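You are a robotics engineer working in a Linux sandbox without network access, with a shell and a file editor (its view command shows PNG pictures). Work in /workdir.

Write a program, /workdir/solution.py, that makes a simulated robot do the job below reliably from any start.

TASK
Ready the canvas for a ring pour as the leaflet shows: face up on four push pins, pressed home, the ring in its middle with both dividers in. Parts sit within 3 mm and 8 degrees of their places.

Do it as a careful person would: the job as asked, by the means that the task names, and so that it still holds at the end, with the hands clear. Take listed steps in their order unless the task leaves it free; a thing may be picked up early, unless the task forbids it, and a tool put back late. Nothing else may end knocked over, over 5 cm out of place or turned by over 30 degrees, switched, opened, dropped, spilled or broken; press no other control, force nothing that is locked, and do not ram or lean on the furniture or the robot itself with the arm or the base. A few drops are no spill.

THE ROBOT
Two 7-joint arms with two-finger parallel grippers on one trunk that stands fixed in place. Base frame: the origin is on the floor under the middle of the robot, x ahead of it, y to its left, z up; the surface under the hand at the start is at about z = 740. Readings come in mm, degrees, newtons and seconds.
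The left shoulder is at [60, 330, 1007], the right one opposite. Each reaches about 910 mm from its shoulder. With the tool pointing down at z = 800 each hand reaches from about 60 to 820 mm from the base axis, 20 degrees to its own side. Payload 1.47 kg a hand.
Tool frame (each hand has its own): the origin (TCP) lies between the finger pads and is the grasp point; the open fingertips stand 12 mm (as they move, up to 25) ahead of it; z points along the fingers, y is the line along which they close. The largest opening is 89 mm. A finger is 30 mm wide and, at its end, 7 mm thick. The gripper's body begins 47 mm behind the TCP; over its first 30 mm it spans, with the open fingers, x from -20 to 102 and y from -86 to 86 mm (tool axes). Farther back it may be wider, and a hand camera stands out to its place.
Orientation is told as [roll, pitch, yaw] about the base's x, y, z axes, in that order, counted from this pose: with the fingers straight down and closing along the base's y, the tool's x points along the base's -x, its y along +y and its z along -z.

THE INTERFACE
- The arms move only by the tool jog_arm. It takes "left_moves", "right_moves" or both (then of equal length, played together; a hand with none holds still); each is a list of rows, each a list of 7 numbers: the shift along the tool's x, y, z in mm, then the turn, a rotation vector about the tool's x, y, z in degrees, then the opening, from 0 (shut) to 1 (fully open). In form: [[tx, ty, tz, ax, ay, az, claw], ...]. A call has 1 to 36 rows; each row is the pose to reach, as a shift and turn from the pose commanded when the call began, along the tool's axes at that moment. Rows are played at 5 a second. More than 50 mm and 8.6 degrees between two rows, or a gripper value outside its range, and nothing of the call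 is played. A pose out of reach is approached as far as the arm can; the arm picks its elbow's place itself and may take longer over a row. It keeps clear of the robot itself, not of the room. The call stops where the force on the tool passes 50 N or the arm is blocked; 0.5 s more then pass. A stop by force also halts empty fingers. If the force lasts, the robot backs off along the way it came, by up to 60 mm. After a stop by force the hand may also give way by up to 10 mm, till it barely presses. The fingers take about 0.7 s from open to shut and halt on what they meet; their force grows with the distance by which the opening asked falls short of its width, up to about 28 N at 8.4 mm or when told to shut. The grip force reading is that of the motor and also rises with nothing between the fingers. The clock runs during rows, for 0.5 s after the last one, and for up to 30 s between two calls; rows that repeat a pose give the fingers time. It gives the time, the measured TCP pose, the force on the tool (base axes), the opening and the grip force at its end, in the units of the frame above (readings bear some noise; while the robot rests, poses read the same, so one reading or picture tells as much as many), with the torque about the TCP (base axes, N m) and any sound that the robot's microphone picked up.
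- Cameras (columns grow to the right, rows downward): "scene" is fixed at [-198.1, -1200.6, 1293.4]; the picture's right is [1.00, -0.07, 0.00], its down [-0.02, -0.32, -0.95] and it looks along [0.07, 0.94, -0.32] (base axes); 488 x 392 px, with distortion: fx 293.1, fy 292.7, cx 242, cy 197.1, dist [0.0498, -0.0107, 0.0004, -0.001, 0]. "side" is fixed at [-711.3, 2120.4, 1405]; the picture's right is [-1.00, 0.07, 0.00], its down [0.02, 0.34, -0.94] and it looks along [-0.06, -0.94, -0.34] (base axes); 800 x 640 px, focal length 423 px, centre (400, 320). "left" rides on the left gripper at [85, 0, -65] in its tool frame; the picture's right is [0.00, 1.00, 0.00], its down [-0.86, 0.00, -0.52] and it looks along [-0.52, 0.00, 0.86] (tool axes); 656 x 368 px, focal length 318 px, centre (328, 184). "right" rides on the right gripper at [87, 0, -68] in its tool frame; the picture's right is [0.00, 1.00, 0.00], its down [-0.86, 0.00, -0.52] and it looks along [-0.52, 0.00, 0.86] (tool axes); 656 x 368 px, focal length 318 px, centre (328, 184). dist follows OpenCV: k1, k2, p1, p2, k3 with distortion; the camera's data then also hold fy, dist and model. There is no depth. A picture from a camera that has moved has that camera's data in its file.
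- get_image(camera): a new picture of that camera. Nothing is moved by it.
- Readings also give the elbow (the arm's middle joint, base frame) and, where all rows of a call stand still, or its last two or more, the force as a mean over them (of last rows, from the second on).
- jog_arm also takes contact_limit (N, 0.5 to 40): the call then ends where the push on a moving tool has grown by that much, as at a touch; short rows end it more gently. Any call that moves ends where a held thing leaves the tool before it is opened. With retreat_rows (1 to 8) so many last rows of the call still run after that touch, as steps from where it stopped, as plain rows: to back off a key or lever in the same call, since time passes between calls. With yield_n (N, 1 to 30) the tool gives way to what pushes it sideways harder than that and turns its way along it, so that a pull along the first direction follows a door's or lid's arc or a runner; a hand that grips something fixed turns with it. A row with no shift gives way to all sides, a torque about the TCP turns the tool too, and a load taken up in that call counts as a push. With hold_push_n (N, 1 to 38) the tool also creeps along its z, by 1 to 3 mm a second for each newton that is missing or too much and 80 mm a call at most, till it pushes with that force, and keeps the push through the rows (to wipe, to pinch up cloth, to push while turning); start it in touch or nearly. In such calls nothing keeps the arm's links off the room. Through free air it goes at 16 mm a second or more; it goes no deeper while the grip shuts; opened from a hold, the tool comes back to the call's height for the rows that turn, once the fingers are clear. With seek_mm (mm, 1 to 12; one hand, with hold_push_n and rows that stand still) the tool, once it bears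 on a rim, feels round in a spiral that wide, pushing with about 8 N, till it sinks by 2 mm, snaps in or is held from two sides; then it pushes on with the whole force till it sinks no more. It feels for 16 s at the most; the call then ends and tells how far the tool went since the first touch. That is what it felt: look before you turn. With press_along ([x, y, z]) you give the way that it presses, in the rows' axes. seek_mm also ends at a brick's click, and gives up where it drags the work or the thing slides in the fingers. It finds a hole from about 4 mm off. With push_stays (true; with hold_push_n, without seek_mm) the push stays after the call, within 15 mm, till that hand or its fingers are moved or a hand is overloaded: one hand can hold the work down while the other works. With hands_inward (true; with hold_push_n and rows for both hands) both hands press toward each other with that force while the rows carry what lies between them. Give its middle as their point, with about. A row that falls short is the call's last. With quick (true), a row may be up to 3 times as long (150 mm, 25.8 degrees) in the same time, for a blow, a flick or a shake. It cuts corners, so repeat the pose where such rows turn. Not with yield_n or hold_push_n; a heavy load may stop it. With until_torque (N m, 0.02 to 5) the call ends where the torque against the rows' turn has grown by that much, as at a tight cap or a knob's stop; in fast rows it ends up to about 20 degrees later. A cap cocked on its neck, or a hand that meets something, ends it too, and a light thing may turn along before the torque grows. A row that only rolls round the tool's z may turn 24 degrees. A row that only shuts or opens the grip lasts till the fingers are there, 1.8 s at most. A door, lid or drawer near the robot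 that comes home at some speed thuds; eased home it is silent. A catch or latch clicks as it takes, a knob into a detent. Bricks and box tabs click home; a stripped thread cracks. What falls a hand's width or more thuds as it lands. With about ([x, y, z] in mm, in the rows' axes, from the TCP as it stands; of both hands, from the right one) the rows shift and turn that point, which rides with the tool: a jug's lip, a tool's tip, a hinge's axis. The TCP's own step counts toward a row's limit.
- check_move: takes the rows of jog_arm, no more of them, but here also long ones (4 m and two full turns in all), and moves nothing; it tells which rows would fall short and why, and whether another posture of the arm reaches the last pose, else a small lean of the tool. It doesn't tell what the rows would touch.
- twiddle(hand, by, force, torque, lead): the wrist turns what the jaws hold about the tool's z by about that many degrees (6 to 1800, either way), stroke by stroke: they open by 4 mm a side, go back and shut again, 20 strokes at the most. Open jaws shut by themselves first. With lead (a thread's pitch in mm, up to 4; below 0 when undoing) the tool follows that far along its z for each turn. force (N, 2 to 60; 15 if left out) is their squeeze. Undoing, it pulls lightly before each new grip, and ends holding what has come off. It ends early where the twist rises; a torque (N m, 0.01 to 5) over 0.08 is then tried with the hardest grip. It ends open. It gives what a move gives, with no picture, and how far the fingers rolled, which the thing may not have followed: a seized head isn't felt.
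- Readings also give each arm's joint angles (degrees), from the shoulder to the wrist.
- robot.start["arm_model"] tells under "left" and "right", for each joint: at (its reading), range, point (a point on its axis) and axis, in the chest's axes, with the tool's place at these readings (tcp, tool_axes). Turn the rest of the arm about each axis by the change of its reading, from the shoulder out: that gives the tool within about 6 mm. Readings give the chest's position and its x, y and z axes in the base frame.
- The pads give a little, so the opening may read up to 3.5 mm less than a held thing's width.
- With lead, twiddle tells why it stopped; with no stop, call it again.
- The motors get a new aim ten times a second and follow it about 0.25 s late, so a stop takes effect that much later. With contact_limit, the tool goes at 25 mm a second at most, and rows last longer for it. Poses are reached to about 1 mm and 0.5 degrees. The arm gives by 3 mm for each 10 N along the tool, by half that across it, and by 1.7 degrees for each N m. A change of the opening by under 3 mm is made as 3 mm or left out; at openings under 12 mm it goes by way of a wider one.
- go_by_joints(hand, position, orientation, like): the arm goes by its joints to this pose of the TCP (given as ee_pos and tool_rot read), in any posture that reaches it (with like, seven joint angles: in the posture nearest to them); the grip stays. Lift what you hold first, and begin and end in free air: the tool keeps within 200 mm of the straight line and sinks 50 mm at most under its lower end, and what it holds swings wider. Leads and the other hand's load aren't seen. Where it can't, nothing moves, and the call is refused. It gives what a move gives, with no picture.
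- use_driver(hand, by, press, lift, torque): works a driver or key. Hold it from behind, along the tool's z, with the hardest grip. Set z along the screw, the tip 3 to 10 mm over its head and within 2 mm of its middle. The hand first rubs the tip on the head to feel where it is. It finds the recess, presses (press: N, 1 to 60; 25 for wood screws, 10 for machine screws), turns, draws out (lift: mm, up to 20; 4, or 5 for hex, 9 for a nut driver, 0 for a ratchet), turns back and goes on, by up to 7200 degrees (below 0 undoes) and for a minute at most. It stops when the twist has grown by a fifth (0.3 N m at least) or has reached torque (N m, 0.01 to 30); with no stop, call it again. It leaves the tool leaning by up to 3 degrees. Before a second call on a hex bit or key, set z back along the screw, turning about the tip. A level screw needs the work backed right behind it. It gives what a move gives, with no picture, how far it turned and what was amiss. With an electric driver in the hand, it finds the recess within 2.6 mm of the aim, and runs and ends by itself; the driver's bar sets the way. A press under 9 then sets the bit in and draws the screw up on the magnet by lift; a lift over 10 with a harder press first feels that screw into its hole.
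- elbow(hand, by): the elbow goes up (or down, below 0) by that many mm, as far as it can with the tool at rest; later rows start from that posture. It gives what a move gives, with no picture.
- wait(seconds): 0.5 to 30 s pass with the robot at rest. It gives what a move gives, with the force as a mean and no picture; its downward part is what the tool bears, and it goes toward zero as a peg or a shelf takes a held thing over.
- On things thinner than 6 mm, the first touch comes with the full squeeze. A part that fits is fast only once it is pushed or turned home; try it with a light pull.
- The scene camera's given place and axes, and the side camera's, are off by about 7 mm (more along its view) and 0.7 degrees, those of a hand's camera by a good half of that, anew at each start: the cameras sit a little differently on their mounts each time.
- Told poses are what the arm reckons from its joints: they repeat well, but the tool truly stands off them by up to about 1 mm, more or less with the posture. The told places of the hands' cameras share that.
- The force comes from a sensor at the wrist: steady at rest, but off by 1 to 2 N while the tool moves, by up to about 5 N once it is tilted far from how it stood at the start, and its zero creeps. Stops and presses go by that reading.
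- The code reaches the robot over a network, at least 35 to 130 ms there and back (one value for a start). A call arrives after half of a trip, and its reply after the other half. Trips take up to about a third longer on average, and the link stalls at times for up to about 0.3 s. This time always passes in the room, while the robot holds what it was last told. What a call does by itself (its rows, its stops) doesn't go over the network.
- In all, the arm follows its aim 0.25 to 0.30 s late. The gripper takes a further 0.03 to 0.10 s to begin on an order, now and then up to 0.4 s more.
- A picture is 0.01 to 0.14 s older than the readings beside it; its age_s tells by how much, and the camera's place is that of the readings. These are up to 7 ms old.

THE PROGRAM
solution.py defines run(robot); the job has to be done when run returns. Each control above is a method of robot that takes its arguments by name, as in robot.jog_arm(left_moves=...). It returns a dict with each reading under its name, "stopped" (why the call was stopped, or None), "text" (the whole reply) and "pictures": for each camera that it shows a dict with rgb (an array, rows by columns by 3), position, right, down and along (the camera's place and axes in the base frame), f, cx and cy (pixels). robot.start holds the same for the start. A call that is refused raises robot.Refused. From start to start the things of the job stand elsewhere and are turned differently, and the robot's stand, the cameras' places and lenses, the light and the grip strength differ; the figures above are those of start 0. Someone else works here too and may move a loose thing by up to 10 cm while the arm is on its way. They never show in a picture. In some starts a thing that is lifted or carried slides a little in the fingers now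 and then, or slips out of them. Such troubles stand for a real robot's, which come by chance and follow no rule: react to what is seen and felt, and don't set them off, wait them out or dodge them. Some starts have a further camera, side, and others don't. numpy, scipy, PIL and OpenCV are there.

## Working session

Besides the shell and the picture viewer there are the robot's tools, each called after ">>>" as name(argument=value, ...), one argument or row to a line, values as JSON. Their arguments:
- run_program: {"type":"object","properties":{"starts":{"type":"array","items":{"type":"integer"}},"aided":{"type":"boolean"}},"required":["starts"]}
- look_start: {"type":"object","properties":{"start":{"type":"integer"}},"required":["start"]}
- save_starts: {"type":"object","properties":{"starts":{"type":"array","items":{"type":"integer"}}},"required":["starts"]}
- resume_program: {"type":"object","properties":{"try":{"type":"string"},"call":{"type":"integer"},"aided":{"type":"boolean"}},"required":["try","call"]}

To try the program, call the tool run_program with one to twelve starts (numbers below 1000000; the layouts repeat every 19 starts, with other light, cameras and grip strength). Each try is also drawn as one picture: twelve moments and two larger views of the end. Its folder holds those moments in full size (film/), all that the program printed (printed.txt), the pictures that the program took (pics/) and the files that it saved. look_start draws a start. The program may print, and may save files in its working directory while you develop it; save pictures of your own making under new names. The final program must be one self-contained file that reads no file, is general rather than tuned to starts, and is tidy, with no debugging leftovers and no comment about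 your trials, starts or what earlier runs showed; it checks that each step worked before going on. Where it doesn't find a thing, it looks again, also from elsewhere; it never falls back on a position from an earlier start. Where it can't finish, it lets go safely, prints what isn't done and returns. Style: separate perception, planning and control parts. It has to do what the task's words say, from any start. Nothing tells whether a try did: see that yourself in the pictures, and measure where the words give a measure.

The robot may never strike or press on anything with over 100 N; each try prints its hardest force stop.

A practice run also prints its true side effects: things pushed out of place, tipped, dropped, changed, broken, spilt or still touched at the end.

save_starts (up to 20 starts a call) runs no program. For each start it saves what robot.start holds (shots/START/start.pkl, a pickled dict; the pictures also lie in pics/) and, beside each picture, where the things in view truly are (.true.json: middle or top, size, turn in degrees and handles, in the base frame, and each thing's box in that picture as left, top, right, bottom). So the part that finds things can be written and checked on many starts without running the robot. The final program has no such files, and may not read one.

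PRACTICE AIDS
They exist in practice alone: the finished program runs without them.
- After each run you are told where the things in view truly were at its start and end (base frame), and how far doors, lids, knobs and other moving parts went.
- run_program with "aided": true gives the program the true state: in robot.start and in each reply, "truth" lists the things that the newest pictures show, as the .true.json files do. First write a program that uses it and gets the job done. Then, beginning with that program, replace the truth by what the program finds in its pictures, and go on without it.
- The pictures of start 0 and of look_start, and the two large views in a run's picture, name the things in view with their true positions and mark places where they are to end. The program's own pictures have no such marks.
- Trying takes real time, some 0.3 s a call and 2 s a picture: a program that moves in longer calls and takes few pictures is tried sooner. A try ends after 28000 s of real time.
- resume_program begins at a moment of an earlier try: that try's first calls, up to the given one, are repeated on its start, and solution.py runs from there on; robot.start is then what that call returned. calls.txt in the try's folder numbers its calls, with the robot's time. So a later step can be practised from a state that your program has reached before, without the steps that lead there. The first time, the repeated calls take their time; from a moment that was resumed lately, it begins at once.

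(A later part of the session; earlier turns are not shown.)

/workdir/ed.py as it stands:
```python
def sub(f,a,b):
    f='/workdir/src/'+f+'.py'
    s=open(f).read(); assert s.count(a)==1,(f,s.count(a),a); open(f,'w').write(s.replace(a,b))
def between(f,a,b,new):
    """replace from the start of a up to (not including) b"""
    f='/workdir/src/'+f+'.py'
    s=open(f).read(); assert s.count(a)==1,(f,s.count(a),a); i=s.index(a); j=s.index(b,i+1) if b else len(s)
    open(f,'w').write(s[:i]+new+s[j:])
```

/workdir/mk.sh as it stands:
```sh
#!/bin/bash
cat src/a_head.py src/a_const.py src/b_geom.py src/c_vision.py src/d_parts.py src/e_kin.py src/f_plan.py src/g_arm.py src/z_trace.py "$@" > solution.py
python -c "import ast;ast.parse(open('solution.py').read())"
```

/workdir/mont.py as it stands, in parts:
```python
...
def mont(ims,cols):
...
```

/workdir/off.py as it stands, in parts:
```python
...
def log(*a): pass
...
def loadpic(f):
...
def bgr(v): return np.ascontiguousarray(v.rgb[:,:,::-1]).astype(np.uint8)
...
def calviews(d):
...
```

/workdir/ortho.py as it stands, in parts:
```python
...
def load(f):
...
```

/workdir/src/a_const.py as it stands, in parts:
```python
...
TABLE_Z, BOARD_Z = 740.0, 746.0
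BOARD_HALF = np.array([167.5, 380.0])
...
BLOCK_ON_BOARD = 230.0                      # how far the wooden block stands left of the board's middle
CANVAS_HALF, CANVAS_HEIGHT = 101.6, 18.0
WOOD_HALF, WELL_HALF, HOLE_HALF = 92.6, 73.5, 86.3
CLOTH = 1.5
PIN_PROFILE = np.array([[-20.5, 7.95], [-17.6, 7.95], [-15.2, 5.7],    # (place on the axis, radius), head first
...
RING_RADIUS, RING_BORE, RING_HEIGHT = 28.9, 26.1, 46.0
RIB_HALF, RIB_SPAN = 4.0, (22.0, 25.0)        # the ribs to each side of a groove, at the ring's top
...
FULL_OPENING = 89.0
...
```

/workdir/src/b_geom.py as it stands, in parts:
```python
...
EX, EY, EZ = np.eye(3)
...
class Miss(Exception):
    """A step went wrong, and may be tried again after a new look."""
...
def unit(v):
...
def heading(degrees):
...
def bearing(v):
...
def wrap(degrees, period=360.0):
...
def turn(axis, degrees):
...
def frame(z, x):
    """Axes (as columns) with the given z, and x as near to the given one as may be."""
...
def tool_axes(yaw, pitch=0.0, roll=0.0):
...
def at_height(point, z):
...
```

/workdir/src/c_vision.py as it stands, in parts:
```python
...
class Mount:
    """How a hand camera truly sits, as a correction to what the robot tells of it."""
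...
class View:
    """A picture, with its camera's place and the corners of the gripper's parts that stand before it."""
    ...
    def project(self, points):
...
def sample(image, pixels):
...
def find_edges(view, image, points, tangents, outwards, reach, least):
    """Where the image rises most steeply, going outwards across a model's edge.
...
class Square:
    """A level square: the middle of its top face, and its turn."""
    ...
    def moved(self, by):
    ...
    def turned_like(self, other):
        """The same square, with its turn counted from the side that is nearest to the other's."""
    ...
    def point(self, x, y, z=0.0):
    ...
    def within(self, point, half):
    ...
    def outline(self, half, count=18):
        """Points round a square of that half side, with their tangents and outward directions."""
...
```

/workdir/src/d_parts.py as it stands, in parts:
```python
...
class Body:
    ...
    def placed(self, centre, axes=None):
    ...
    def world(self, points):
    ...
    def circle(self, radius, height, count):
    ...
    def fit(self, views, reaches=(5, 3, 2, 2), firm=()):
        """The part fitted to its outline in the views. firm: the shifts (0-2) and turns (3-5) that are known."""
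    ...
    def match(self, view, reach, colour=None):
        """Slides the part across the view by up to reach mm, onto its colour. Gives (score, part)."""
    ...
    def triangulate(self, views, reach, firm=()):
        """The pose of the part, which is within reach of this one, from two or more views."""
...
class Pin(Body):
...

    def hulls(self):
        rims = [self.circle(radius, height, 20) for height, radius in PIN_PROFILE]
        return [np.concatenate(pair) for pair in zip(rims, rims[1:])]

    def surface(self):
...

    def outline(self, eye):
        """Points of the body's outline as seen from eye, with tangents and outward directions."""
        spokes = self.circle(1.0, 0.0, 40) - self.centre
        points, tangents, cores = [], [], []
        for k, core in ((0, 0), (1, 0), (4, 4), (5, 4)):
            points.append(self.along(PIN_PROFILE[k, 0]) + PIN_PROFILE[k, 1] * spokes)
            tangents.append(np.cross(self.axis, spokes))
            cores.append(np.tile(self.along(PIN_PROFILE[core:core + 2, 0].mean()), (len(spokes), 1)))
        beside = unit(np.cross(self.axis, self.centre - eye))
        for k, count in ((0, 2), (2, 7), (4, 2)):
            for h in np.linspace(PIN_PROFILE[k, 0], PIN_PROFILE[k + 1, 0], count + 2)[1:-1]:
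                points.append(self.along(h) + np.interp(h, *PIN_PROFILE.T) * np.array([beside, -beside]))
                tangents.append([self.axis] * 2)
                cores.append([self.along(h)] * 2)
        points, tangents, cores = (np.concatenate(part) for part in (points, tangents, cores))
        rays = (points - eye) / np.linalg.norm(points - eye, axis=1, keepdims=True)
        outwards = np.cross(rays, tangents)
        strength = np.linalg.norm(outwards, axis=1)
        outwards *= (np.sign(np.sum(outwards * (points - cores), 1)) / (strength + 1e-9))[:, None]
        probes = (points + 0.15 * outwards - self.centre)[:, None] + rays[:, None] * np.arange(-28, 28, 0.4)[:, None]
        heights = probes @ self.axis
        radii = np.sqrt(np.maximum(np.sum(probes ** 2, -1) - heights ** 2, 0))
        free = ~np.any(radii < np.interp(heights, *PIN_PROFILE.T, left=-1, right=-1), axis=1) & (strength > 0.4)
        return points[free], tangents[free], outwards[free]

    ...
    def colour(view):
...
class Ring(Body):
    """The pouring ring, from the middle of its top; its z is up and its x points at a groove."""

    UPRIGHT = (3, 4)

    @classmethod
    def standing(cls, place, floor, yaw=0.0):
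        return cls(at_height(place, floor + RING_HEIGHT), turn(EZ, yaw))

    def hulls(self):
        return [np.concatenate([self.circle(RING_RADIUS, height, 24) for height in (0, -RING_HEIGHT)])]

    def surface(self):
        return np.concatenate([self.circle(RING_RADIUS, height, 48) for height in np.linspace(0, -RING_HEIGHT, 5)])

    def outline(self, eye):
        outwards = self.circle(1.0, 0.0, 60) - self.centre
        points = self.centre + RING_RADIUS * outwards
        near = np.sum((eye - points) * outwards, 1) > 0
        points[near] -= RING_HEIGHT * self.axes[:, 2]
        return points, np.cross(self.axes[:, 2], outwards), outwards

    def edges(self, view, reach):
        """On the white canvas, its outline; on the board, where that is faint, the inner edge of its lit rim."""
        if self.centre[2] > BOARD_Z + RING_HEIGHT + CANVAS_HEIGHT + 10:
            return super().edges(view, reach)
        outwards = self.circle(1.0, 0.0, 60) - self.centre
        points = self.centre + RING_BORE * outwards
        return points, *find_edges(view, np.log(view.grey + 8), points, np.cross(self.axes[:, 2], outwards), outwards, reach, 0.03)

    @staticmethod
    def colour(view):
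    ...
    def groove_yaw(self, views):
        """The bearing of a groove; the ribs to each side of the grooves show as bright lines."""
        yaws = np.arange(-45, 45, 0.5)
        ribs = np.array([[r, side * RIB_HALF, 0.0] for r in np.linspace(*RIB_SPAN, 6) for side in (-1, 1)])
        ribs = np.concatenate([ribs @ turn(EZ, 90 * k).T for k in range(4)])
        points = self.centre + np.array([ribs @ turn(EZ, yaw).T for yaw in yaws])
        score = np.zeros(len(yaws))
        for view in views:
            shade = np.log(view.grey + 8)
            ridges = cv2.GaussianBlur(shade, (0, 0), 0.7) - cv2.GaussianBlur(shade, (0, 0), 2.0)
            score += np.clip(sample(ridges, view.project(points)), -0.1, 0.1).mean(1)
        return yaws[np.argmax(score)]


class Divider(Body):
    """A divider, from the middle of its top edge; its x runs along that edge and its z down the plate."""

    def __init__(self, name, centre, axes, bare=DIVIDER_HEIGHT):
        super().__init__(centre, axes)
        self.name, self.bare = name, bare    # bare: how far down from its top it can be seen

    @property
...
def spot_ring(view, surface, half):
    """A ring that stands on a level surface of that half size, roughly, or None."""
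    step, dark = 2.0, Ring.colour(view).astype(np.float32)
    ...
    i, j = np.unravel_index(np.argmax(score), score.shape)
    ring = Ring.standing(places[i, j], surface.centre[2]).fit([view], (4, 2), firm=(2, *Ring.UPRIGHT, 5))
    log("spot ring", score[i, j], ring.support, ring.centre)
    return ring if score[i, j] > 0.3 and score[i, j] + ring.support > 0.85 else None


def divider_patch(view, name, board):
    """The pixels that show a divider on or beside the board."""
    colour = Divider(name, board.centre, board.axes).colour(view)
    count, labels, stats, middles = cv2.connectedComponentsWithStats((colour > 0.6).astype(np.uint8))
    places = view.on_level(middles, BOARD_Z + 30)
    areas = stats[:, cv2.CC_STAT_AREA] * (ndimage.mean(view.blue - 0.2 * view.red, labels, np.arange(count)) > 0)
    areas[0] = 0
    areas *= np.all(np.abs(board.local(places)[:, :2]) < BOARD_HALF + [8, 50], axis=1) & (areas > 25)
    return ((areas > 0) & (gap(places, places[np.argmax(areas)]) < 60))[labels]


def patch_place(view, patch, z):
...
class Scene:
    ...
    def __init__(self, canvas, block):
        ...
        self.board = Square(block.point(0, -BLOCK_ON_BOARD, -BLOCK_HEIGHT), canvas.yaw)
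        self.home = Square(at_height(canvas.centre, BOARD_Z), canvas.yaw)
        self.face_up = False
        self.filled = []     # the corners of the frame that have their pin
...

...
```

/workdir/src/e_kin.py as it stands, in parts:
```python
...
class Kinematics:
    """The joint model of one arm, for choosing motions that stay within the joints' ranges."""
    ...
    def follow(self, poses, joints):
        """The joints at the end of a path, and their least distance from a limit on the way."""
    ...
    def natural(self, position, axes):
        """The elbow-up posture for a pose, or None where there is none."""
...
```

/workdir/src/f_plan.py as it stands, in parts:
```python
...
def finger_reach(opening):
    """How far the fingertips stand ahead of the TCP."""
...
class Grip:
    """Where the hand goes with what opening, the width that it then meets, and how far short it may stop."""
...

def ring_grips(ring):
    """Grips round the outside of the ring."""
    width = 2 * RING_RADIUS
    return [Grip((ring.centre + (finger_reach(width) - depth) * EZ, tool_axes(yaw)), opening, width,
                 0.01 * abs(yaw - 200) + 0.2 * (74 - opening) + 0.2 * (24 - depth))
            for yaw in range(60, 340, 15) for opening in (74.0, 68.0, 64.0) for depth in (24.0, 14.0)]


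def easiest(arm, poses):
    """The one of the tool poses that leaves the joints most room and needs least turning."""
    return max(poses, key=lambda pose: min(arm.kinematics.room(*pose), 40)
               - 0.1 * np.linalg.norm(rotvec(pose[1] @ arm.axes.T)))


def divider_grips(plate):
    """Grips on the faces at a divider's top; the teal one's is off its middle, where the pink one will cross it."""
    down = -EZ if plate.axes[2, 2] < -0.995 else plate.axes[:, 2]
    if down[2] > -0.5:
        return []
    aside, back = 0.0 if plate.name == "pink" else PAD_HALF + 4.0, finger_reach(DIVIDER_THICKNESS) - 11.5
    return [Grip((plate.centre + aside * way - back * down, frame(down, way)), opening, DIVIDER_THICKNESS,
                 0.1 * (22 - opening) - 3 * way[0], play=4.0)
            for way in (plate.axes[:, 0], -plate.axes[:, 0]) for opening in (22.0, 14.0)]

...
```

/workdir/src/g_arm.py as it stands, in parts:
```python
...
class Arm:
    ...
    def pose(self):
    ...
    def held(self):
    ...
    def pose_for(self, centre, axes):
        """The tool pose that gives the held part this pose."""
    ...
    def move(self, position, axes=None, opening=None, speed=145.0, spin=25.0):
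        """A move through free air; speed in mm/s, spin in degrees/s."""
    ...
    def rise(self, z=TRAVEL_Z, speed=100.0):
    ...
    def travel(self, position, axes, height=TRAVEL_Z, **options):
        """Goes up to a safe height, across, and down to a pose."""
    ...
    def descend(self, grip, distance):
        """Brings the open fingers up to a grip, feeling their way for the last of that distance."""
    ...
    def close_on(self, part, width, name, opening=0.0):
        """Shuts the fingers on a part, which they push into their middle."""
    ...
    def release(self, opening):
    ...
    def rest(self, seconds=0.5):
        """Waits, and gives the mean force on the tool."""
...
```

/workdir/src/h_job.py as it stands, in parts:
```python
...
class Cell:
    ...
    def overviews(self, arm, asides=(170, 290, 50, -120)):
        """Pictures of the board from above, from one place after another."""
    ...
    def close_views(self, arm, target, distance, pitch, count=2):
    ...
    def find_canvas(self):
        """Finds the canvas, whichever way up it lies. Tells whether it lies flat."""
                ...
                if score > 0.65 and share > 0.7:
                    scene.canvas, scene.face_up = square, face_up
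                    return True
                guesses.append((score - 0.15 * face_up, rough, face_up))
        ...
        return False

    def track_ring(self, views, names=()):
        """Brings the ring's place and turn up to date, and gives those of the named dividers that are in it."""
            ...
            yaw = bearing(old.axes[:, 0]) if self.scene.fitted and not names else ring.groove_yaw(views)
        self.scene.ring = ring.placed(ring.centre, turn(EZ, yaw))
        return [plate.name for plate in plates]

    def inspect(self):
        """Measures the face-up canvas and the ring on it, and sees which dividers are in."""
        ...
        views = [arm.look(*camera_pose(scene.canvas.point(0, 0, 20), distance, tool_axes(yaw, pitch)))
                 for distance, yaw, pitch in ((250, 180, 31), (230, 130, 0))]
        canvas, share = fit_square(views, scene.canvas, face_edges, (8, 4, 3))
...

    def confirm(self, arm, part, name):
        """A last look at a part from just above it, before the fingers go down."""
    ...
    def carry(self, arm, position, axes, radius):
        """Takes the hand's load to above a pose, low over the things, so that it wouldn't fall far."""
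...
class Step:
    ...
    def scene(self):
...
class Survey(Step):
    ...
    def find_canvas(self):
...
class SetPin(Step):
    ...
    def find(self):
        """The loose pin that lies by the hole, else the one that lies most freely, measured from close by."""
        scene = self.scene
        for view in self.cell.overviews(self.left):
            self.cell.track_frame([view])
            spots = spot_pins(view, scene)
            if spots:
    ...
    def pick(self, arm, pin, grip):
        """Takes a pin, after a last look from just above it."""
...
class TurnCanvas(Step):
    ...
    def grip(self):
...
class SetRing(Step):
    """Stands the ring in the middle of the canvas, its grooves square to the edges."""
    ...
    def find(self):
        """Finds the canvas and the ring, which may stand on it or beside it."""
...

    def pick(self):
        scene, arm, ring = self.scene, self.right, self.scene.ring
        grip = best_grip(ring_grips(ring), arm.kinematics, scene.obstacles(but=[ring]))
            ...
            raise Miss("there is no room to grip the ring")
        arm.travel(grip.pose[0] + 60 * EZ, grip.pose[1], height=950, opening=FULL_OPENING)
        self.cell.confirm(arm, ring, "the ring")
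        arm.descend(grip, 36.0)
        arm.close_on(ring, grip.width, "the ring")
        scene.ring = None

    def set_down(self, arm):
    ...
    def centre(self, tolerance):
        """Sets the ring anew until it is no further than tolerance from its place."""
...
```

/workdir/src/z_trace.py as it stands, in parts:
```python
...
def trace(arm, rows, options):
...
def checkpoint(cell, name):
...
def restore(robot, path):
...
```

```bash
cd /workdir && python - <<'E'
from ed import *
sub('h_job','''                    scene.canvas, scene.face_up = square, face_up
''','''                    scene.canvas, scene.face_up = square.turned_like(scene.canvas if scene.fitted else scene.home), face_up
''')
sub('h_job','''((250, 180, 31), (230, 130, 0))]''','''((250, 180, 31), (230, 130 + scene.canvas.yaw, 0))]''')
sub('d_parts','''        self.home = Square(at_height(canvas.centre, BOARD_Z), canvas.yaw)
''','''        self.home = Square(self.board.point(CANVAS_ON_BOARD, 0), self.board.yaw)
''')
sub('a_const','''CANVAS_HALF, CANVAS_HEIGHT = 101.6, 18.0
''','''CANVAS_HALF, CANVAS_HEIGHT = 101.6, 18.0
CANVAS_ON_BOARD = 22.0                      # how far the canvas belongs beyond the board's middle
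''')
E
grep -h "^block\|^calibrated left" runs/034_start5[1-6]/trace.txt | head -0
for d in runs/034_start5[1-9]; do echo $(grep -m1 "^calibrated left" $d/trace.txt | cut -c1-55) $(grep -m1 "^block" $d/trace.txt); done
grep -n "^ring \[\|^face" runs/034_start56/trace.txt | head -20; grep get_image runs/034_start56/calls.txt | awk '$2>700 && $2<900' | tr '\n' ';'; ls runs/034_start56/pics/*.png | sed 's/.*\///' | sort -n | tr '\n' ' ' | cut -c1-1500
```

```text
calibrated left [472.25 -60.38 763.8 ] -0.1515330835930 block 0.9787779450416565 [453.06 170.29 758. ] -0.10824039504849059
calibrated left [466.92 -73.76 763.3 ] 0.68917667481988 block 0.9798859357833862 [444.65 154.55 758. ] 0.8470508299612903
calibrated left [461.48 84.93 764.45] -0.5690999564365 block 0.9827539324760437 [443.2 315.5 758. ] -0.42979277882991523
calibrated left [472.76 -60.3 762.67] -0.2944610525628 block 0.9818357229232788 [453.29 170.55 758. ] -0.3160314881675396
calibrated left [420.91 -9.96 765.52] 0.38534490383073 block 0.9811103940010071 [401.17 218.92 758. ] 0.5624744890773856
calibrated left [472.2 89.82 764.54] -0.1214688888405 block 0.9825640916824341 [451.86 320.17 758. ] -0.23111621620339534
calibrated left [421.79 -9.16 764.24] -0.3377122125742 block 0.9802117943763733 [401.98 220.28 758. ] 0.06779310059549254
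calibrated left [472.54 89.9 765.59] 0.10085368853322 block 0.9825547933578491 [451.83 320.2 758. ] -0.0688736683113944
calibrated left [472.44 40.68 764.42] -0.6013112296963 block 0.982019305229187 [452.17 270.91 758. ] -0.2653594575447278
526:ring [ 570.15 -239.54  792.  ] 0.93 35.5
576:ring [608.3  -89.01 792.08] 0.82 -22.5
631:ring [562.27 -25.43 792.4 ] 0.69 -13.0
662:face [464.38 108.85 786.05] 0.2342145984405019 0.9513888888888888
663:ring [463.52 109.37 830.93] 0.81 0.5
696:ring [463.65 109.27 831.46] 0.71 0.5
750:face [464.31 108.89 786.05] 0.22334341631310373 0.9305555555555556
751:ring [463.49 109.4  831.5 ] 0.82 1.0
786:ring [465.24 109.51 831.52] 0.75 0.0
864:ring [461.73 134.79 829.49] 0.52 18.0
882:ring [462.19 137.42 831.61] 0.71 18.5
900:ring [461.73 137.26 831.01] 0.74 18.0
918:ring [461.6 137.1 831.5] 0.75 18.0
1011:ring [461.74 137.   831.54] 0.75 18.0
1029:ring [461.82 137.24 831.  ] 0.73 17.5
1047:ring [461.65 137.11 831.59] 0.75 18.0
1065:ring [462.05 138.08 831.33] 0.75 18.0
1166:ring [461.25 138.08 831.49] 0.77 18.0
1184:ring [461.28 138.13 830.96] 0.73 18.0
1202:ring [461.26 137.85 831.35] 0.78 17.5
445 707.3 s get_image;449 710.6 s get_image;452 713.9 s get_image;455 717.8 s get_image;458 723.4 s get_image;463 734.0 s get_image;471 747.7 s get_image;481 762.0 s get_image;484 765.2 s get_image;487 769.1 s get_image;490 774.7 s get_image;496 790.1 s get_image;504 802.8 s get_image;515 822.9 s get_image;518 826.1 s get_image;521 829.0 s get_image;524 833.0 s get_image;527 838.6 s get_image;533 851.4 s get_image;553 882.1 s get_image;556 886.3 s get_image;561 892.8 s get_image;564 897.0 s get_image;000_left.png 000_right.png 000_scene.png 000_side.png 007_left.png 012_right.png 017_left.png 021_left.png 025_left.png 029_left.png 033_left.png 042_right.png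 046_right.png 050_right.png 054_right.png 058_right.png 066_left.png 071_right.png 078_left.png 081_left.png 085_left.png 091_left.png 093_scene.png 104_left.png 108_left.png 113_left.png 120_left.png 134_left.png 136_right.png 151_right.png 153_left.png 185_left.png 188_left.png 192_left.png 197_left.png 212_left.png 214_right.png 228_right.png 230_left.png 259_left.png 262_left.png 266_left.png 272_left.png 286_left.png 288_right.png 302_right.png 304_left.png 331_left.png 334_left.png 337_left.png 343_left.png 358_left.png 361_left.png 366_left.png 380_left.png 382_right.png 396_right.png 398_left.png 419_right.png 421_right.png 426_right.png 443_scene.png 454_right.png 456_right.png 461_right.png 480_scene.png 494_right.png 498_right.png 501_right.png 504_right.png 508_right.png 513_right.png 521_scene.png 531_right.png 534_right.png 537_right.png 540_right.png 547_right.png 555_scene.png 566_right.png 569_right.png 572_right.png 575_right.png 578_right.png 585_right.png 605_right.png 608_right.png 614_right.png 617_right.png 620_right.png 636_right.png 638_left.png 641_scene.png 652_right.png 657_left.png 660_left.png 664_left.png 671_right.png 674_right.png 677_right.png 680_right.png 685_left.png 688_left.png 692_left.png 706_right.png 708_left.png 711_scene.png 724_right.png 728_left.png 731_left.png 735_left.p
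```

```bash
cd /workdir && sed -i 's/CANVAS_ON_BOARD = 22.0 /CANVAS_ON_BOARD = 20.0 /' src/a_const.py && cat > t24.py <<'E'
from off import *
def crop(v,p,size=55,sc=4):
    c=np.round(v.project(p)).astype(int)-size
    im=cv2.warpAffine(bgr(v),np.float32([[sc,0,-sc*c[0]],[0,sc,-sc*c[1]]]),(int(2*size*sc),)*2,flags=cv2.INTER_CUBIC)
    return (255*(im/255.)**.6).astype(np.uint8)
if __name__=='__main__':
    V,sq=calviews('runs/034_start56')
    ims=[crop(V[k],np.array(p),70,3) for k,p in ((504,[570,-239,780]),(508,[570,-239,780]),(513,[570,-239,780]),(537,[608,-89,780]),(540,[608,-89,780]),(547,[608,-89,780]),(605,[464,109,820]),(608,[464,109,820]))]
    V,sq=calviews('runs/034_start59');ks=sorted(V)
    cv2.imwrite('v/a.png',mont(ims,3))
E
python t24.py
```

```text
(no output)
```

View /workdir/v/a.png

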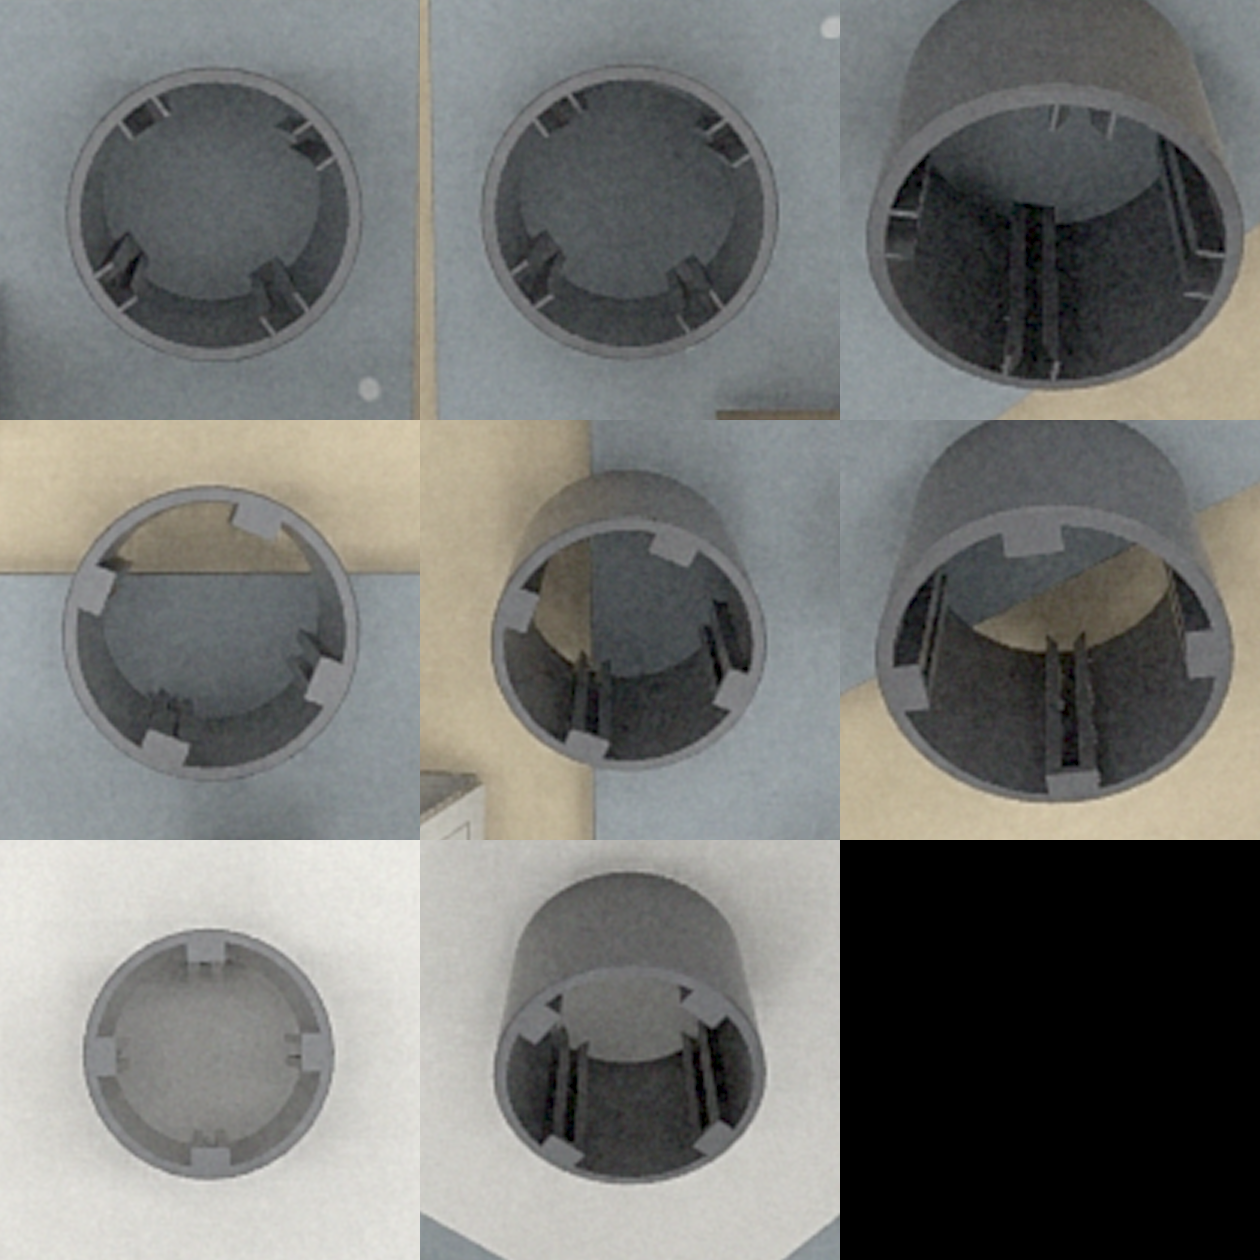

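```bash
cd /workdir && grep CHECKPOINT runs/034_start59/trace.txt runs/034_start62/trace.txt | grep " 6 " ; for r in 034_start59 034_start62; do T=$(grep "CHECKPOINT 6" runs/$r/trace.txt | awk '{print $3}'); awk -v t=$T '$2+0>=t-0.06{print $0;n++; if(n>2)exit}' runs/$r/calls.txt; done
cat > e13.py <<'E'


def run(robot):
    cell=restore(robot,'/workdir/runs/034_start59/ck_6.pkl'); cell.scene.checked=False
    st=SetRing(cell); arm=cell.right; sc=cell.scene
    for d in (4,12,20,26):
        st.find(); st.pick()
        p=sc.canvas.point(-60,-CANVAS_HALF-d,RING_HEIGHT+8)
        pos,axes=arm.pose_for(p,arm.held.axes)
        cell.carry(arm,pos,axes,41)
        arm.move(pos,axes); arm.release(70.); arm.rest(2.0); arm.rise(950)
        r=robot.get_image(camera='scene')
        t=[t for t in r['truth'] if 'pouring ring' in t['name']][0]
        print(d,t['centre'],t['yaw'],t['tilt'],p)
        if t['tilt']>10: break
    for v in cell.overviews(arm,(170,290,0)): pass
    cell.close_views(arm,np.array(t['centre']),200,25,3)
    checkpoint(cell,6)
E
./mk.sh src/h_job.py e13.py
```

```text
runs/034_start59/trace.txt:CHECKPOINT 6 663.6
runs/034_start62/trace.txt:CHECKPOINT 6 749.1
418 663.6 s wait
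419 664.5 s jog_arm
420 665.6 s wait
473 749.1 s wait
474 749.9 s jog_arm
475 751.0 s wait
```

>>> resume_program(
  try="034_start59",
  call=418,
  aided=true,
)

```text
start 59: the program ran to its end; ended at 744 s after 49 calls; force stops 0; side effects: none; picture: runs/036_start59/film.png
truly, at the start (base frame, mm): primed canvas middle [472.0, 40.0, 755.0], turned -90.0 degrees; pouring ring middle [364.0, -225.0, 769.0], turned 98.0 degrees; pink divider middle [513.0, -150.0, 776.0], turned 0.0 degrees; teal divider middle [513.0, -220.0, 776.0], turned 0.0 degrees; push pin middle [535.0, 197.0, 755.0], turned 20.0 degrees; push pin middle [433.0, 385.0, 755.0], turned 95.0 degrees; push pin middle [294.0, 116.0, 755.0], turned 167.0 degrees; push pin middle [340.0, 59.0, 755.0], turned -112.0 degrees; canvas work board middle [450.0, 40.0, 751.0], turned -90.0 degrees; leaflet middle [757.0, 36.0, 873.0], turned -81.0 degrees
truly, at the end (base frame, mm): primed canvas middle [462.0, 32.0, 777.0], turned -90.0 degrees; pouring ring middle [400.0, -128.0, 775.0], turned 180.0 degrees; pink divider middle [513.0, -150.0, 776.0], turned 0.0 degrees; teal divider middle [513.0, -220.0, 776.0], turned 0.0 degrees; push pin middle [375.0, -54.0, 762.0], turned -119.0 degrees; push pin middle [376.0, 119.0, 762.0], turned 89.0 degrees; push pin middle [549.0, 118.0, 762.0], turned 99.0 degrees; push pin middle [548.0, -55.0, 762.0], turned 77.0 degrees; canvas work board middle [450.0, 40.0, 751.0], turned -90.0 degrees; leaflet middle [757.0, 36.0, 873.0], turned -81.0 degrees
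truly, parts that move: teal mailer left inner wall turns from 90 (shut) to 0 (open) degrees: 0 at the start, 0 to 0 on the way, 0 at the end; teal mailer left wall top turns from 90 (shut) to 0 (open) degrees: 0 at the start, 0 to 0 on the way, 0 at the end; teal mailer left outer wall turns from 90 (shut) to 0 (open) degrees: -0 at the start, -0 to -0 on the way, -0 at the end
4 [400.0, -128.0, 775.0] 180.0 90 [400.67 -71.97 840.05]
```

```bash
cd /workdir && cat > t25.py <<'E'
from t24 import *
d=sys.argv[1]; p=np.array(eval(sys.argv[2]),float)
V,sq=calviews(d); ks=sorted(V)[-6:]; print(ks)
ims=[crop(V[k],p,70,3) for k in ks]
ims+=[cv2.resize(cv2.cvtColor(np.uint8(255*cv2.getRectSubPix(np.float32(Ring.colour(V[k])),(140,140),tuple(map(float,V[k].project(p))))),8),None,fx=3,fy=3) for k in ks[-3:]]
cv2.imwrite('v/a.png',mont(ims,3))
E
python t25.py runs/036_start59 "[400,-128,775]"
```

```text
[501, 504, 507, 510, 513, 517]
```

View /workdir/v/a.png

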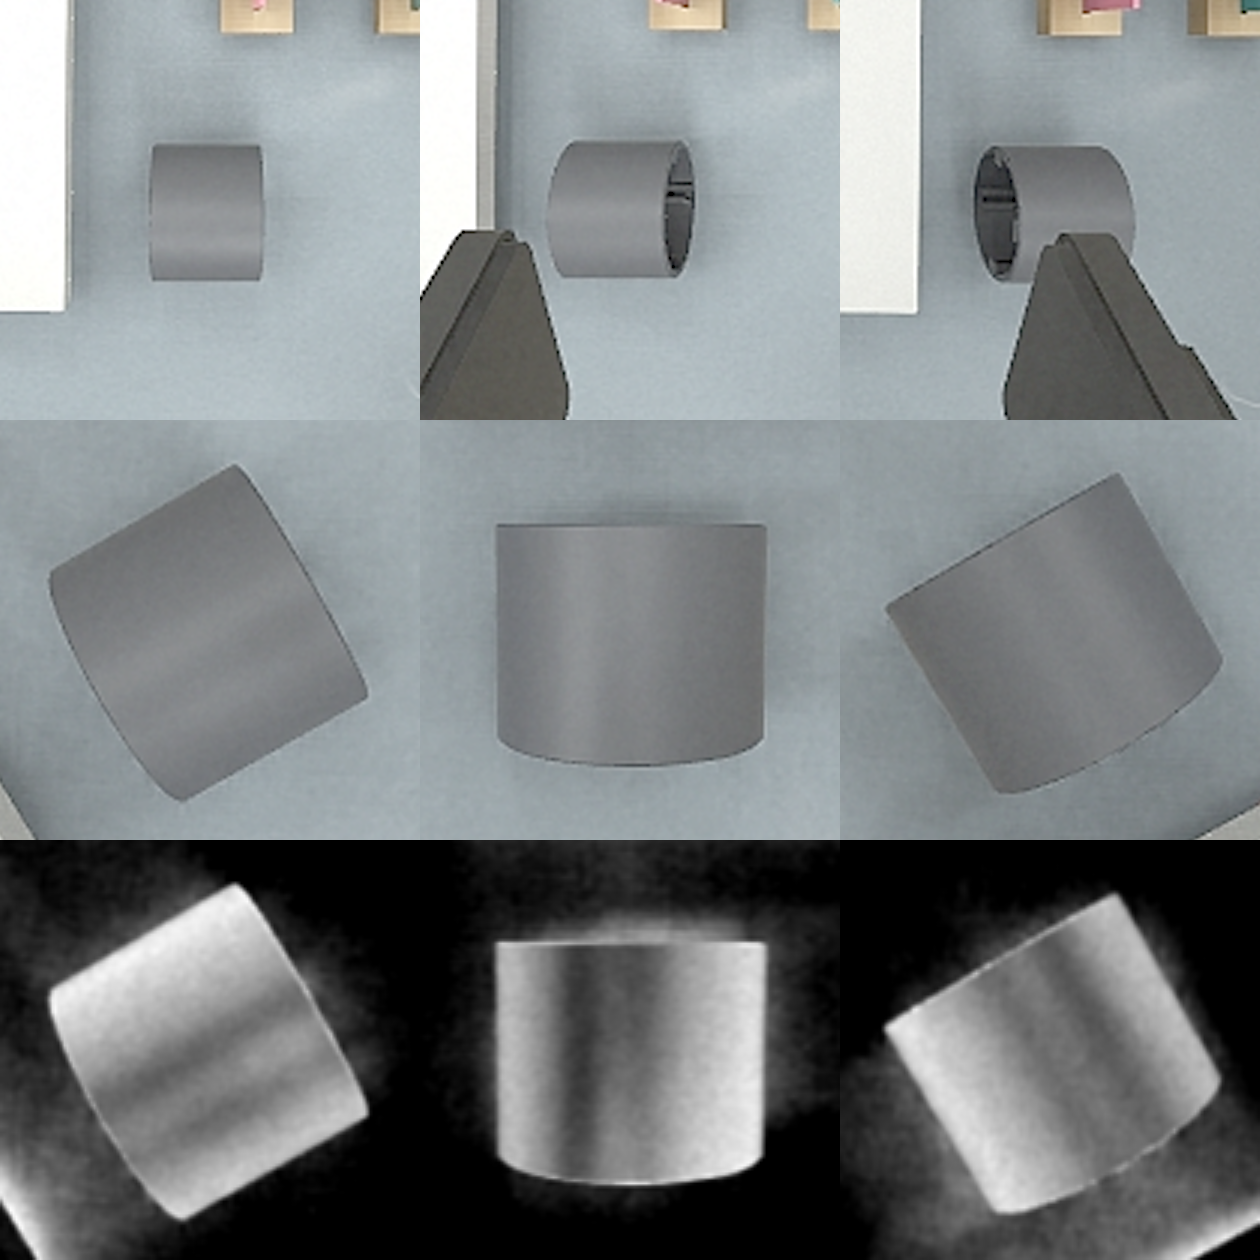

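```bash
cd /workdir && cat > t26.py <<'E'
from off import *
d=pickle.load(open('shots/0/start.pkl','rb'))
K=Kinematics(d,'right')
for yaw in (0,45,90,135,180,225,270):
    out=[]
    for c in ((400,-170),(520,-170),(400,-20),(520,0),(410,110),(480,110)):
        ps=[(np.array([*c,828.])-10*tool_axes(yaw,p)[:,2],tool_axes(yaw,p)) for p in np.linspace(-30,60,10)]
        q=K.natural(*ps[0]); 
        r1=K.follow(ps,q)[1] if q is not None else -999
        q=K.natural(*ps[-1]); 
        r2=K.follow(ps[::-1],q)[1] if q is not None else -999
        out.append('%4d/%4d'%(r1,r2))
    print(yaw,out)
E
python t26.py
cat > t27.py <<'E'
from off import *
import re
def stat(ring,views):
    rim,groove=(np.array([ring.world([[r*c-s*t,r*s+c*t,0] for r in rs for t in (-1.5,0,1.5)]) for c,s,_ in map(heading,(0,90,180,270))]) for rs in ((27.2,27.8),(22.5,24.5)))
    return np.array([np.log(sample(v.grey,v.project(groove)).mean(1)/sample(v.grey,v.project(rim)).mean(1)) for v in views]).ravel()
for d in sorted(glob.glob('runs/034_*')+glob.glob('runs/022_*')):
    L=open(d+'/trace.txt').read().split('\n')
    idx=[i for i,l in enumerate(L) if l.startswith('face')]
    if not idx: continue
    # first inspection
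    i=idx[0]; t=float(re.search(r'\[([\d.]+)\]',L[i-1]).group(1))
    calls=[l.split() for l in open(d+'/calls.txt')]
    n=sum(1 for c in calls if c[3]=='get_image' and float(c[1])<t+0.5)
    fs=sorted([f for f in glob.glob(d+'/pics/*.png') if not f.split('/')[-1].startswith('000')],key=lambda f:int(f.split('/')[-1].split('_')[0]))[n-2:n]
    c=pickle.load(open(d+'/cal.pkl','rb'));off,err,g=c[1];m=Mount();m.error=err;m.gains=g
    vs=[View(loadpic(f),m,off) for f in fs]
    m_=re.match(r'ring \[(.*)\] \S+ (\S+)',L[i+1]); ring=Ring(np.array(m_.group(1).split(),float),turn(EZ,float(m_.group(2)))); ring.centre[2]=832
    s=stat(ring,vs); print(d[5:],s,np.median(np.abs(s)).round(2))
E
python t27.py
```

```text
0 ['   0/  12', '-360/-999', '  21/  25', '-360/-999', '-360/-999', '-360/-999']
45 ['  -3/  10', '-360/-999', '  -1/   3', '-360/-999', '-360/-999', '-360/-999']
90 ['  14/  21', '  34/  33', '  23/  27', '-360/-999', '-360/-999', '-360/-999']
135 ['  21/  22', '  32/  30', '  31/  30', '  49/  41', '  48/  43', '  54/  48']
180 ['   7/  12', '  11/  14', '  23/  24', '  29/  27', '  39/  34', '  24/  24']
225 ['   3/   6', '  16/  18', '  -1/  18', '  28/-360', '  31/-360', '-999/-360']
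270 ['  22/  22', '  33/  31', '  25/  25', '  42/  35', '  19/  29', '  19/  20']
022_start27 [-0.91 -0.97 -0.84 -0.7  -0.85 -1.8  -1.75 -0.41] 0.88
022_start28 [-0.77 -0.69 -0.83 -0.95 -1.25 -1.65 -1.53 -0.11] 0.89
022_start29 [-0.88 -0.91 -0.7  -0.83 -0.91 -1.8  -2.04 -0.71] 0.89
022_start30 [-0.9  -0.78 -0.74 -0.92 -0.92 -1.64 -1.59 -0.55] 0.91
022_start31 [-0.75 -0.74 -0.57 -0.92 -0.88 -1.7  -1.43 -0.86] 0.87
022_start32 [-1.01 -0.83 -0.75 -0.88 -1.31 -1.68 -1.53 -0.34] 0.94
022_start33 [-0.98 -0.99 -0.72 -0.67 -0.87 -1.85 -1.52 -0.66] 0.92
022_start34 [-0.83 -0.88 -0.92 -0.76 -0.77 -1.73 -1.63 -0.65] 0.86
022_start35 [-0.83 -0.74 -0.67 -0.78 -0.92 -1.75 -1.7  -0.92] 0.87
022_start36 [-1.06 -0.75 -0.59 -0.8  -0.81 -1.48 -1.62 -0.62] 0.8
022_start37 [-0.83 -0.83 -0.88 -0.8  -0.57 -1.81 -1.88 -1.  ] 0.86
022_start38 [-0.71 -0.82 -0.65 -0.68 -0.85 -1.49 -1.88 -0.89] 0.83
034_start51 [-0.96 -0.88 -0.83 -0.84 -0.95 -1.52 -1.64 -0.5 ] 0.92
034_start53 [-0.82 -0.72 -0.76 -0.89 -1.57 -1.83 -1.58 -0.13] 0.85
034_start54 [-0.97 -0.76 -0.79 -0.8  -0.93 -1.66 -1.75 -0.53] 0.86
034_start55 [-0.84 -0.84 -0.82 -0.81 -0.81 -1.73 -1.61 -0.53] 0.83
034_start56 [ 0.05  0.05  0.06  0.03  0.03 -0.05 -0.25  0.01] 0.05
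034_start57 [-0.86 -0.72 -0.87 -0.77 -0.8  -1.64 -1.56 -0.38] 0.83
034_start58 [-0.96 -0.77 -0.79 -0.6  -0.89 -1.58 -1.65 -0.73] 0.84
034_start59 [-0.52 -0.68 -0.72 -0.72 -0.88 -1.44 -1.52 -0.89] 0.8
034_start60 [-0.74 -0.87 -0.72 -0.74 -0.45 -1.6  -1.62 -1.53] 0.8
034_start61 [-0.94 -0.86 -0.6  -0.72 -0.92 -1.51 -1.49 -0.49] 0.89
034_start62 [-0.71 -0.73 -0.92 -0.84 -1.11 -1.62 -1.36 -0.29] 0.88
```

```bash
cd /workdir && cp -r src src_bak4 && python - <<'E'
from ed import *
between('d_parts','''    UPRIGHT = (3, 4)
''','''    def hulls(self):
        return [np.concatenate([self.circle(RING_RADIUS, height, 24)''','''    UPRIGHT = (3, 4)
    shut = False    # whether its grooves are shut at the upper end, so that it is in truth upside down

    @classmethod
    def standing(cls, place, floor, yaw=0.0):
        return cls(at_height(place, floor + RING_HEIGHT), turn(EZ, yaw))

    @classmethod
    def lying(cls, middle, yaw, rise=0.0):
        axis = turn(heading(yaw - 90), rise) @ heading(yaw)
        return cls(middle + RING_HEIGHT / 2 * axis, frame(axis, EZ))

    @property
    def stands(self):
        return self.axes[2, 2] > 0.7

    @property
    def upright(self):
        return self.axes[2, 2] > 0.99 and not self.shut

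''')
between('d_parts','''    def outline(self, eye):
        outwards = self.circle(1.0, 0.0, 60) - self.centre''','''        outwards = self.circle(1.0, 0.0, 60) - self.centre
        points = self.centre + RING_BORE''','''    def outline(self, eye):
        """The rims, where of the end and the wall that meet there just one shows, and the sides of the wall."""
        axis, spokes = self.axes[:, 2], self.circle(1.0, 0.0, 60) - self.centre
        beside = unit(np.cross(axis, self.centre - eye))
        rows = [(self.centre + RING_RADIUS * side - depth * axis, axis, side) for side in (beside, -beside)
                for depth in range(4, 45, 4) if abs(unit(eye - self.centre) @ axis) < 0.7]
        for middle, end in ((self.centre, axis), (self.centre - RING_HEIGHT * axis, -axis)):
            rows += [(middle + RING_RADIUS * spoke, np.cross(axis, spoke), spoke + end) for spoke in spokes
                     if ((eye - middle) @ spoke > RING_RADIUS) != ((eye - middle) @ end > 0)]
        return np.array(rows).transpose(1, 0, 2)

    def edges(self, view, reach):
        """Its outline; where it stands on the board, against which that is faint, the inner edge of its lit rim."""
        if self.centre[2] > BOARD_Z + RING_HEIGHT + CANVAS_HEIGHT + 10 or self.axes[2, 2] < 0.99:
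            return super().edges(view, reach)
''')
sub('d_parts','''        return points, *find_edges(view, np.log(view.grey + 8), points, np.cross(self.axes[:, 2], outwards), outwards, reach, 0.03)
''','''        tangents = np.cross(self.axes[:, 2], outwards)
        return points, *find_edges(view, np.log(view.grey + 8), points, tangents, outwards, reach, 0.03)
''')
sub('d_parts','''        return yaws[np.argmax(score)]

''','''        return yaws[np.argmax(score)]

    def grooves_look_shut(self, views):
        """Whether the grooves' upper ends are as bright as the rim; open ones are dark."""
        rim, groove = (self.circle(radius, 0.0, 4) for radius in ((RING_RADIUS + RING_BORE) / 2, np.mean(RIB_SPAN)))
        ratios = [sample(view.grey + 8, view.project(groove)) / sample(view.grey + 8, view.project(rim)) for view in views]
        log("shut", np.median(np.abs(np.log(ratios))))
        return np.median(np.abs(np.log(ratios))) < 0.25

''')
between('d_parts','''    ring = Ring.standing(places[i, j], surface.centre[2]).fit''','''def divider_patch''','''    ring = Ring.standing(places[i, j], surface.centre[2]).fit([view], (4, 2), firm=(2, *Ring.UPRIGHT, 5))
    log("spot ring", score[i, j], ring.support, ring.centre)
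    ring.support = min(score[i, j], 0.55) + ring.support
    return ring if score[i, j] > 0.25 else None


def toppled_ring(views, middle):
    """The pose of a ring that lies or leans round about that middle."""
    guesses = [Ring.lying(middle, yaw, rise) for rise in (0, 30, 60) for yaw in range(0, 360 if rise else 180, 20)]
    guesses.sort(key=lambda ring: -sum(ring.match(view, 15)[0] for view in views))
    ring = max((guess.triangulate(views, 15, firm=(5,)) for guess in guesses[:5]), key=lambda fit: fit.support)
    log("toppled", ring.middle, ring.axes[:, 2], ring.support)
    return ring


''')
sub('d_parts','''    """A ring that stands on a level surface of that half size, roughly, or None."""''','''    """A ring on a level surface of that half size, roughly, or None. Its support is over 0.85 if it stands."""''')
between('f_plan','''def ring_grips(ring):''','''def easiest''','''def ring_grips(ring):
    """Grips round the outside of the ring; one that lies may be taken by its ends too."""
    if ring.stands:
        holds = [(ring.axes @ tool_axes(yaw), 2 * RING_RADIUS, (1.0, -9.0)) for yaw in range(0, 360, 15)]
    else:
        holds = [(frame(-ring.axes[:, 0], sign * ring.axes[:, k]), width, depths) for sign in (1, -1)
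                 for k, width, depths in ((2, 2 * RING_RADIUS, (14.0, 7.0)), (1, RING_HEIGHT, (-10.0,)))]
    return [Grip((ring.middle + (depth - finger_reach(width)) * axes[:, 2], axes), width + spare, width,
                 0.01 * abs(wrap(bearing(axes[:, 0]) - 20)) - 0.2 * (spare + depth))
            for axes, width, depths in holds for depth in depths for spare in (16.0, 10.0, 6.0)]


TIPPING_YAW = 135.0


def tipping_poses(middle):
    """The tool's poses from gripping a ring with that middle to holding it just above its place, a quarter turned."""
    stations = [(0.0, -30.0), (6.0, -30.0), (13.0, -30.0)] + [(18.0, pitch) for pitch in np.linspace(-30, 60, 19)]
    turns = [(rise, tool_axes(TIPPING_YAW, pitch)) for rise, pitch in stations]
    return [(middle + rise * EZ - 10 * axes[:, 2], axes) for rise, axes in turns]


''')
sub('h_job','''        self.scene.ring = ring.placed(ring.centre, turn(EZ, yaw))
''','''        self.scene.ring = ring = ring.placed(ring.centre, turn(EZ, yaw))
        ring.shut = bool(names) and not plates and ring.grooves_look_shut(views)
''')
between('h_job','''        scene = self.scene
        self.cell.find_canvas()
        for view in self.cell.overviews(self.right):
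            ring = spot_ring''','''    def pick(self):
        scene, arm, ring = self.scene, self.right, self.scene.ring''','''        scene, rings = self.scene, []
        self.cell.find_canvas()
        around = scene.board.moved([15.0, 0, 0, 0]), BOARD_HALF + [25, 80]
        for view in self.cell.overviews(self.right):
            rings += filter(None, [spot_ring(view, scene.canvas, CANVAS_HALF - 5) or spot_ring(view, *around)])
            if rings and rings[-1].support > 0.85:
                break
        if not rings:
            raise Miss("the ring wasn't found")
        scene.ring = ring = max(rings, key=lambda ring: ring.support)
        if ring.support <= 0.85:
            ring = toppled_ring(self.cell.close_views(self.right, ring.middle, 220, 10, count=3), ring.middle + 4 * EZ)
        if ring.support > 0.4 and not ring.upright:
            axis = ring.axes[:, 2] * np.sign(ring.axes[2, 2] + 1e-9)
            scene.ring = Ring(ring.middle + RING_HEIGHT / 2 * axis, frame(axis, EZ))
        elif scene.canvas.within(ring.centre, CANVAS_HALF):
            self.cell.inspect()
        else:
            self.cell.track_ring(self.cell.close_views(self.right, ring.centre, 190, 25))

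''')
sub('h_job','''        arm.travel(grip.pose[0] + 60 * EZ, grip.pose[1], height=950, opening=FULL_OPENING)
        self.cell.confirm(arm, ring, "the ring")
        arm.descend(grip, 36.0)
        arm.close_on(ring, grip.width, "the ring")
        scene.ring = None
''','''        self.take(grip)

    def take(self, grip):
        arm, (position, axes) = self.right, grip.pose
        arm.travel(position - 65 * axes[:, 2], axes, height=950, opening=FULL_OPENING)
        self.cell.confirm(arm, self.scene.ring, "the ring")
        arm.descend(grip, 40.0)
        arm.close_on(self.scene.ring, grip.width, "the ring")
        self.scene.ring = None
''')
E
grep -n "def between" -A12 ed.py; sed -n '/^class SetRing/,/^class SetDivider/p' src/h_job.py
```

```text
4:def between(f,a,b,new):
5-    """replace from the start of a up to (not including) b"""
6-    f='/workdir/src/'+f+'.py'
7-    s=open(f).read(); assert s.count(a)==1,(f,s.count(a),a); i=s.index(a); j=s.index(b,i+1) if b else len(s)
8-    open(f,'w').write(s[:i]+new+s[j:])
class SetRing(Step):
    """Stands the ring in the middle of the canvas, its grooves square to the edges."""

    what = "standing the ring in the canvas's middle"

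    def find(self):
        """Finds the canvas and the ring, which may stand on it or beside it."""
        scene, rings = self.scene, []
        self.cell.find_canvas()
        around = scene.board.moved([15.0, 0, 0, 0]), BOARD_HALF + [25, 80]
        for view in self.cell.overviews(self.right):
            rings += filter(None, [spot_ring(view, scene.canvas, CANVAS_HALF - 5) or spot_ring(view, *around)])
            if rings and rings[-1].support > 0.85:
                break
        if not rings:
            raise Miss("the ring wasn't found")
        scene.ring = ring = max(rings, key=lambda ring: ring.support)
        if ring.support <= 0.85:
            ring = toppled_ring(self.cell.close_views(self.right, ring.middle, 220, 10, count=3), ring.middle + 4 * EZ)
        if ring.support > 0.4 and not ring.upright:
            axis = ring.axes[:, 2] * np.sign(ring.axes[2, 2] + 1e-9)
            scene.ring = Ring(ring.middle + RING_HEIGHT / 2 * axis, frame(axis, EZ))
        elif scene.canvas.within(ring.centre, CANVAS_HALF):
            self.cell.inspect()
        else:
            self.cell.track_ring(self.cell.close_views(self.right, ring.centre, 190, 25))

    def pick(self):
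        scene, arm, ring = self.scene, self.right, self.scene.ring
        grip = best_grip(ring_grips(ring), arm.kinematics, scene.obstacles(but=[ring]))
        if grip is None:
            raise Miss("there is no room to grip the ring")
        self.take(grip)

    def take(self, grip):
        arm, (position, axes) = self.right, grip.pose
        arm.travel(position - 65 * axes[:, 2], axes, height=950, opening=FULL_OPENING)
        self.cell.confirm(arm, self.scene.ring, "the ring")
        arm.descend(grip, 40.0)
        arm.close_on(self.scene.ring, grip.width, "the ring")
        self.scene.ring = None

    def set_down(self, arm):
        """Carries the ring to the middle; one that is on the canvas already is barely lifted."""
        canvas, ring = self.scene.canvas, arm.held
        near = canvas.within(ring.centre, CANVAS_HALF)
        nearest = bearing(ring.axes[:, 0]) + wrap(canvas.yaw - bearing(ring.axes[:, 0]), 90)
        position, axes = easiest(arm, [arm.pose_for(canvas.point(0, 0, RING_HEIGHT), turn(EZ, nearest + angle))
                                       for angle in ((0,) if near else (0, 90, 180, 270))])
        if not near:
            self.cell.carry(arm, position, axes, RING_RADIUS + 12)
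        arm.rise(position[2] + 4, speed=20.0)
        arm.approach(position + 4 * EZ, axes, -EZ, (1.0, 0.0))
        arm.touch(-14 * EZ, 2.0)
        arm.settle(at_height(position, arm.position[2] + 0.8), axes)
        log("ring set", arm.held.centre - canvas.centre, arm.force)
        self.scene.ring = arm.held
        arm.release(2 * RING_RADIUS + 12)
        arm.shift(55 * EZ, speed=60.0)

    def centre(self, tolerance):
        """Sets the ring anew until it is no further than tolerance from its place."""
        if not self.scene.checked:
            self.find()
        for allowed in (tolerance, tolerance, 2.0, 2.3):
            if self.scene.ring_is_centred(allowed):
                return
            self.pick()
            self.set_down(self.right)
            self.cell.inspect()
        if not self.scene.ring_is_centred(2.6):
            raise Miss("the ring didn't come to stand in the middle")

    def attempt(self):
        self.centre(1.3)


class SetDivider(Step):
```

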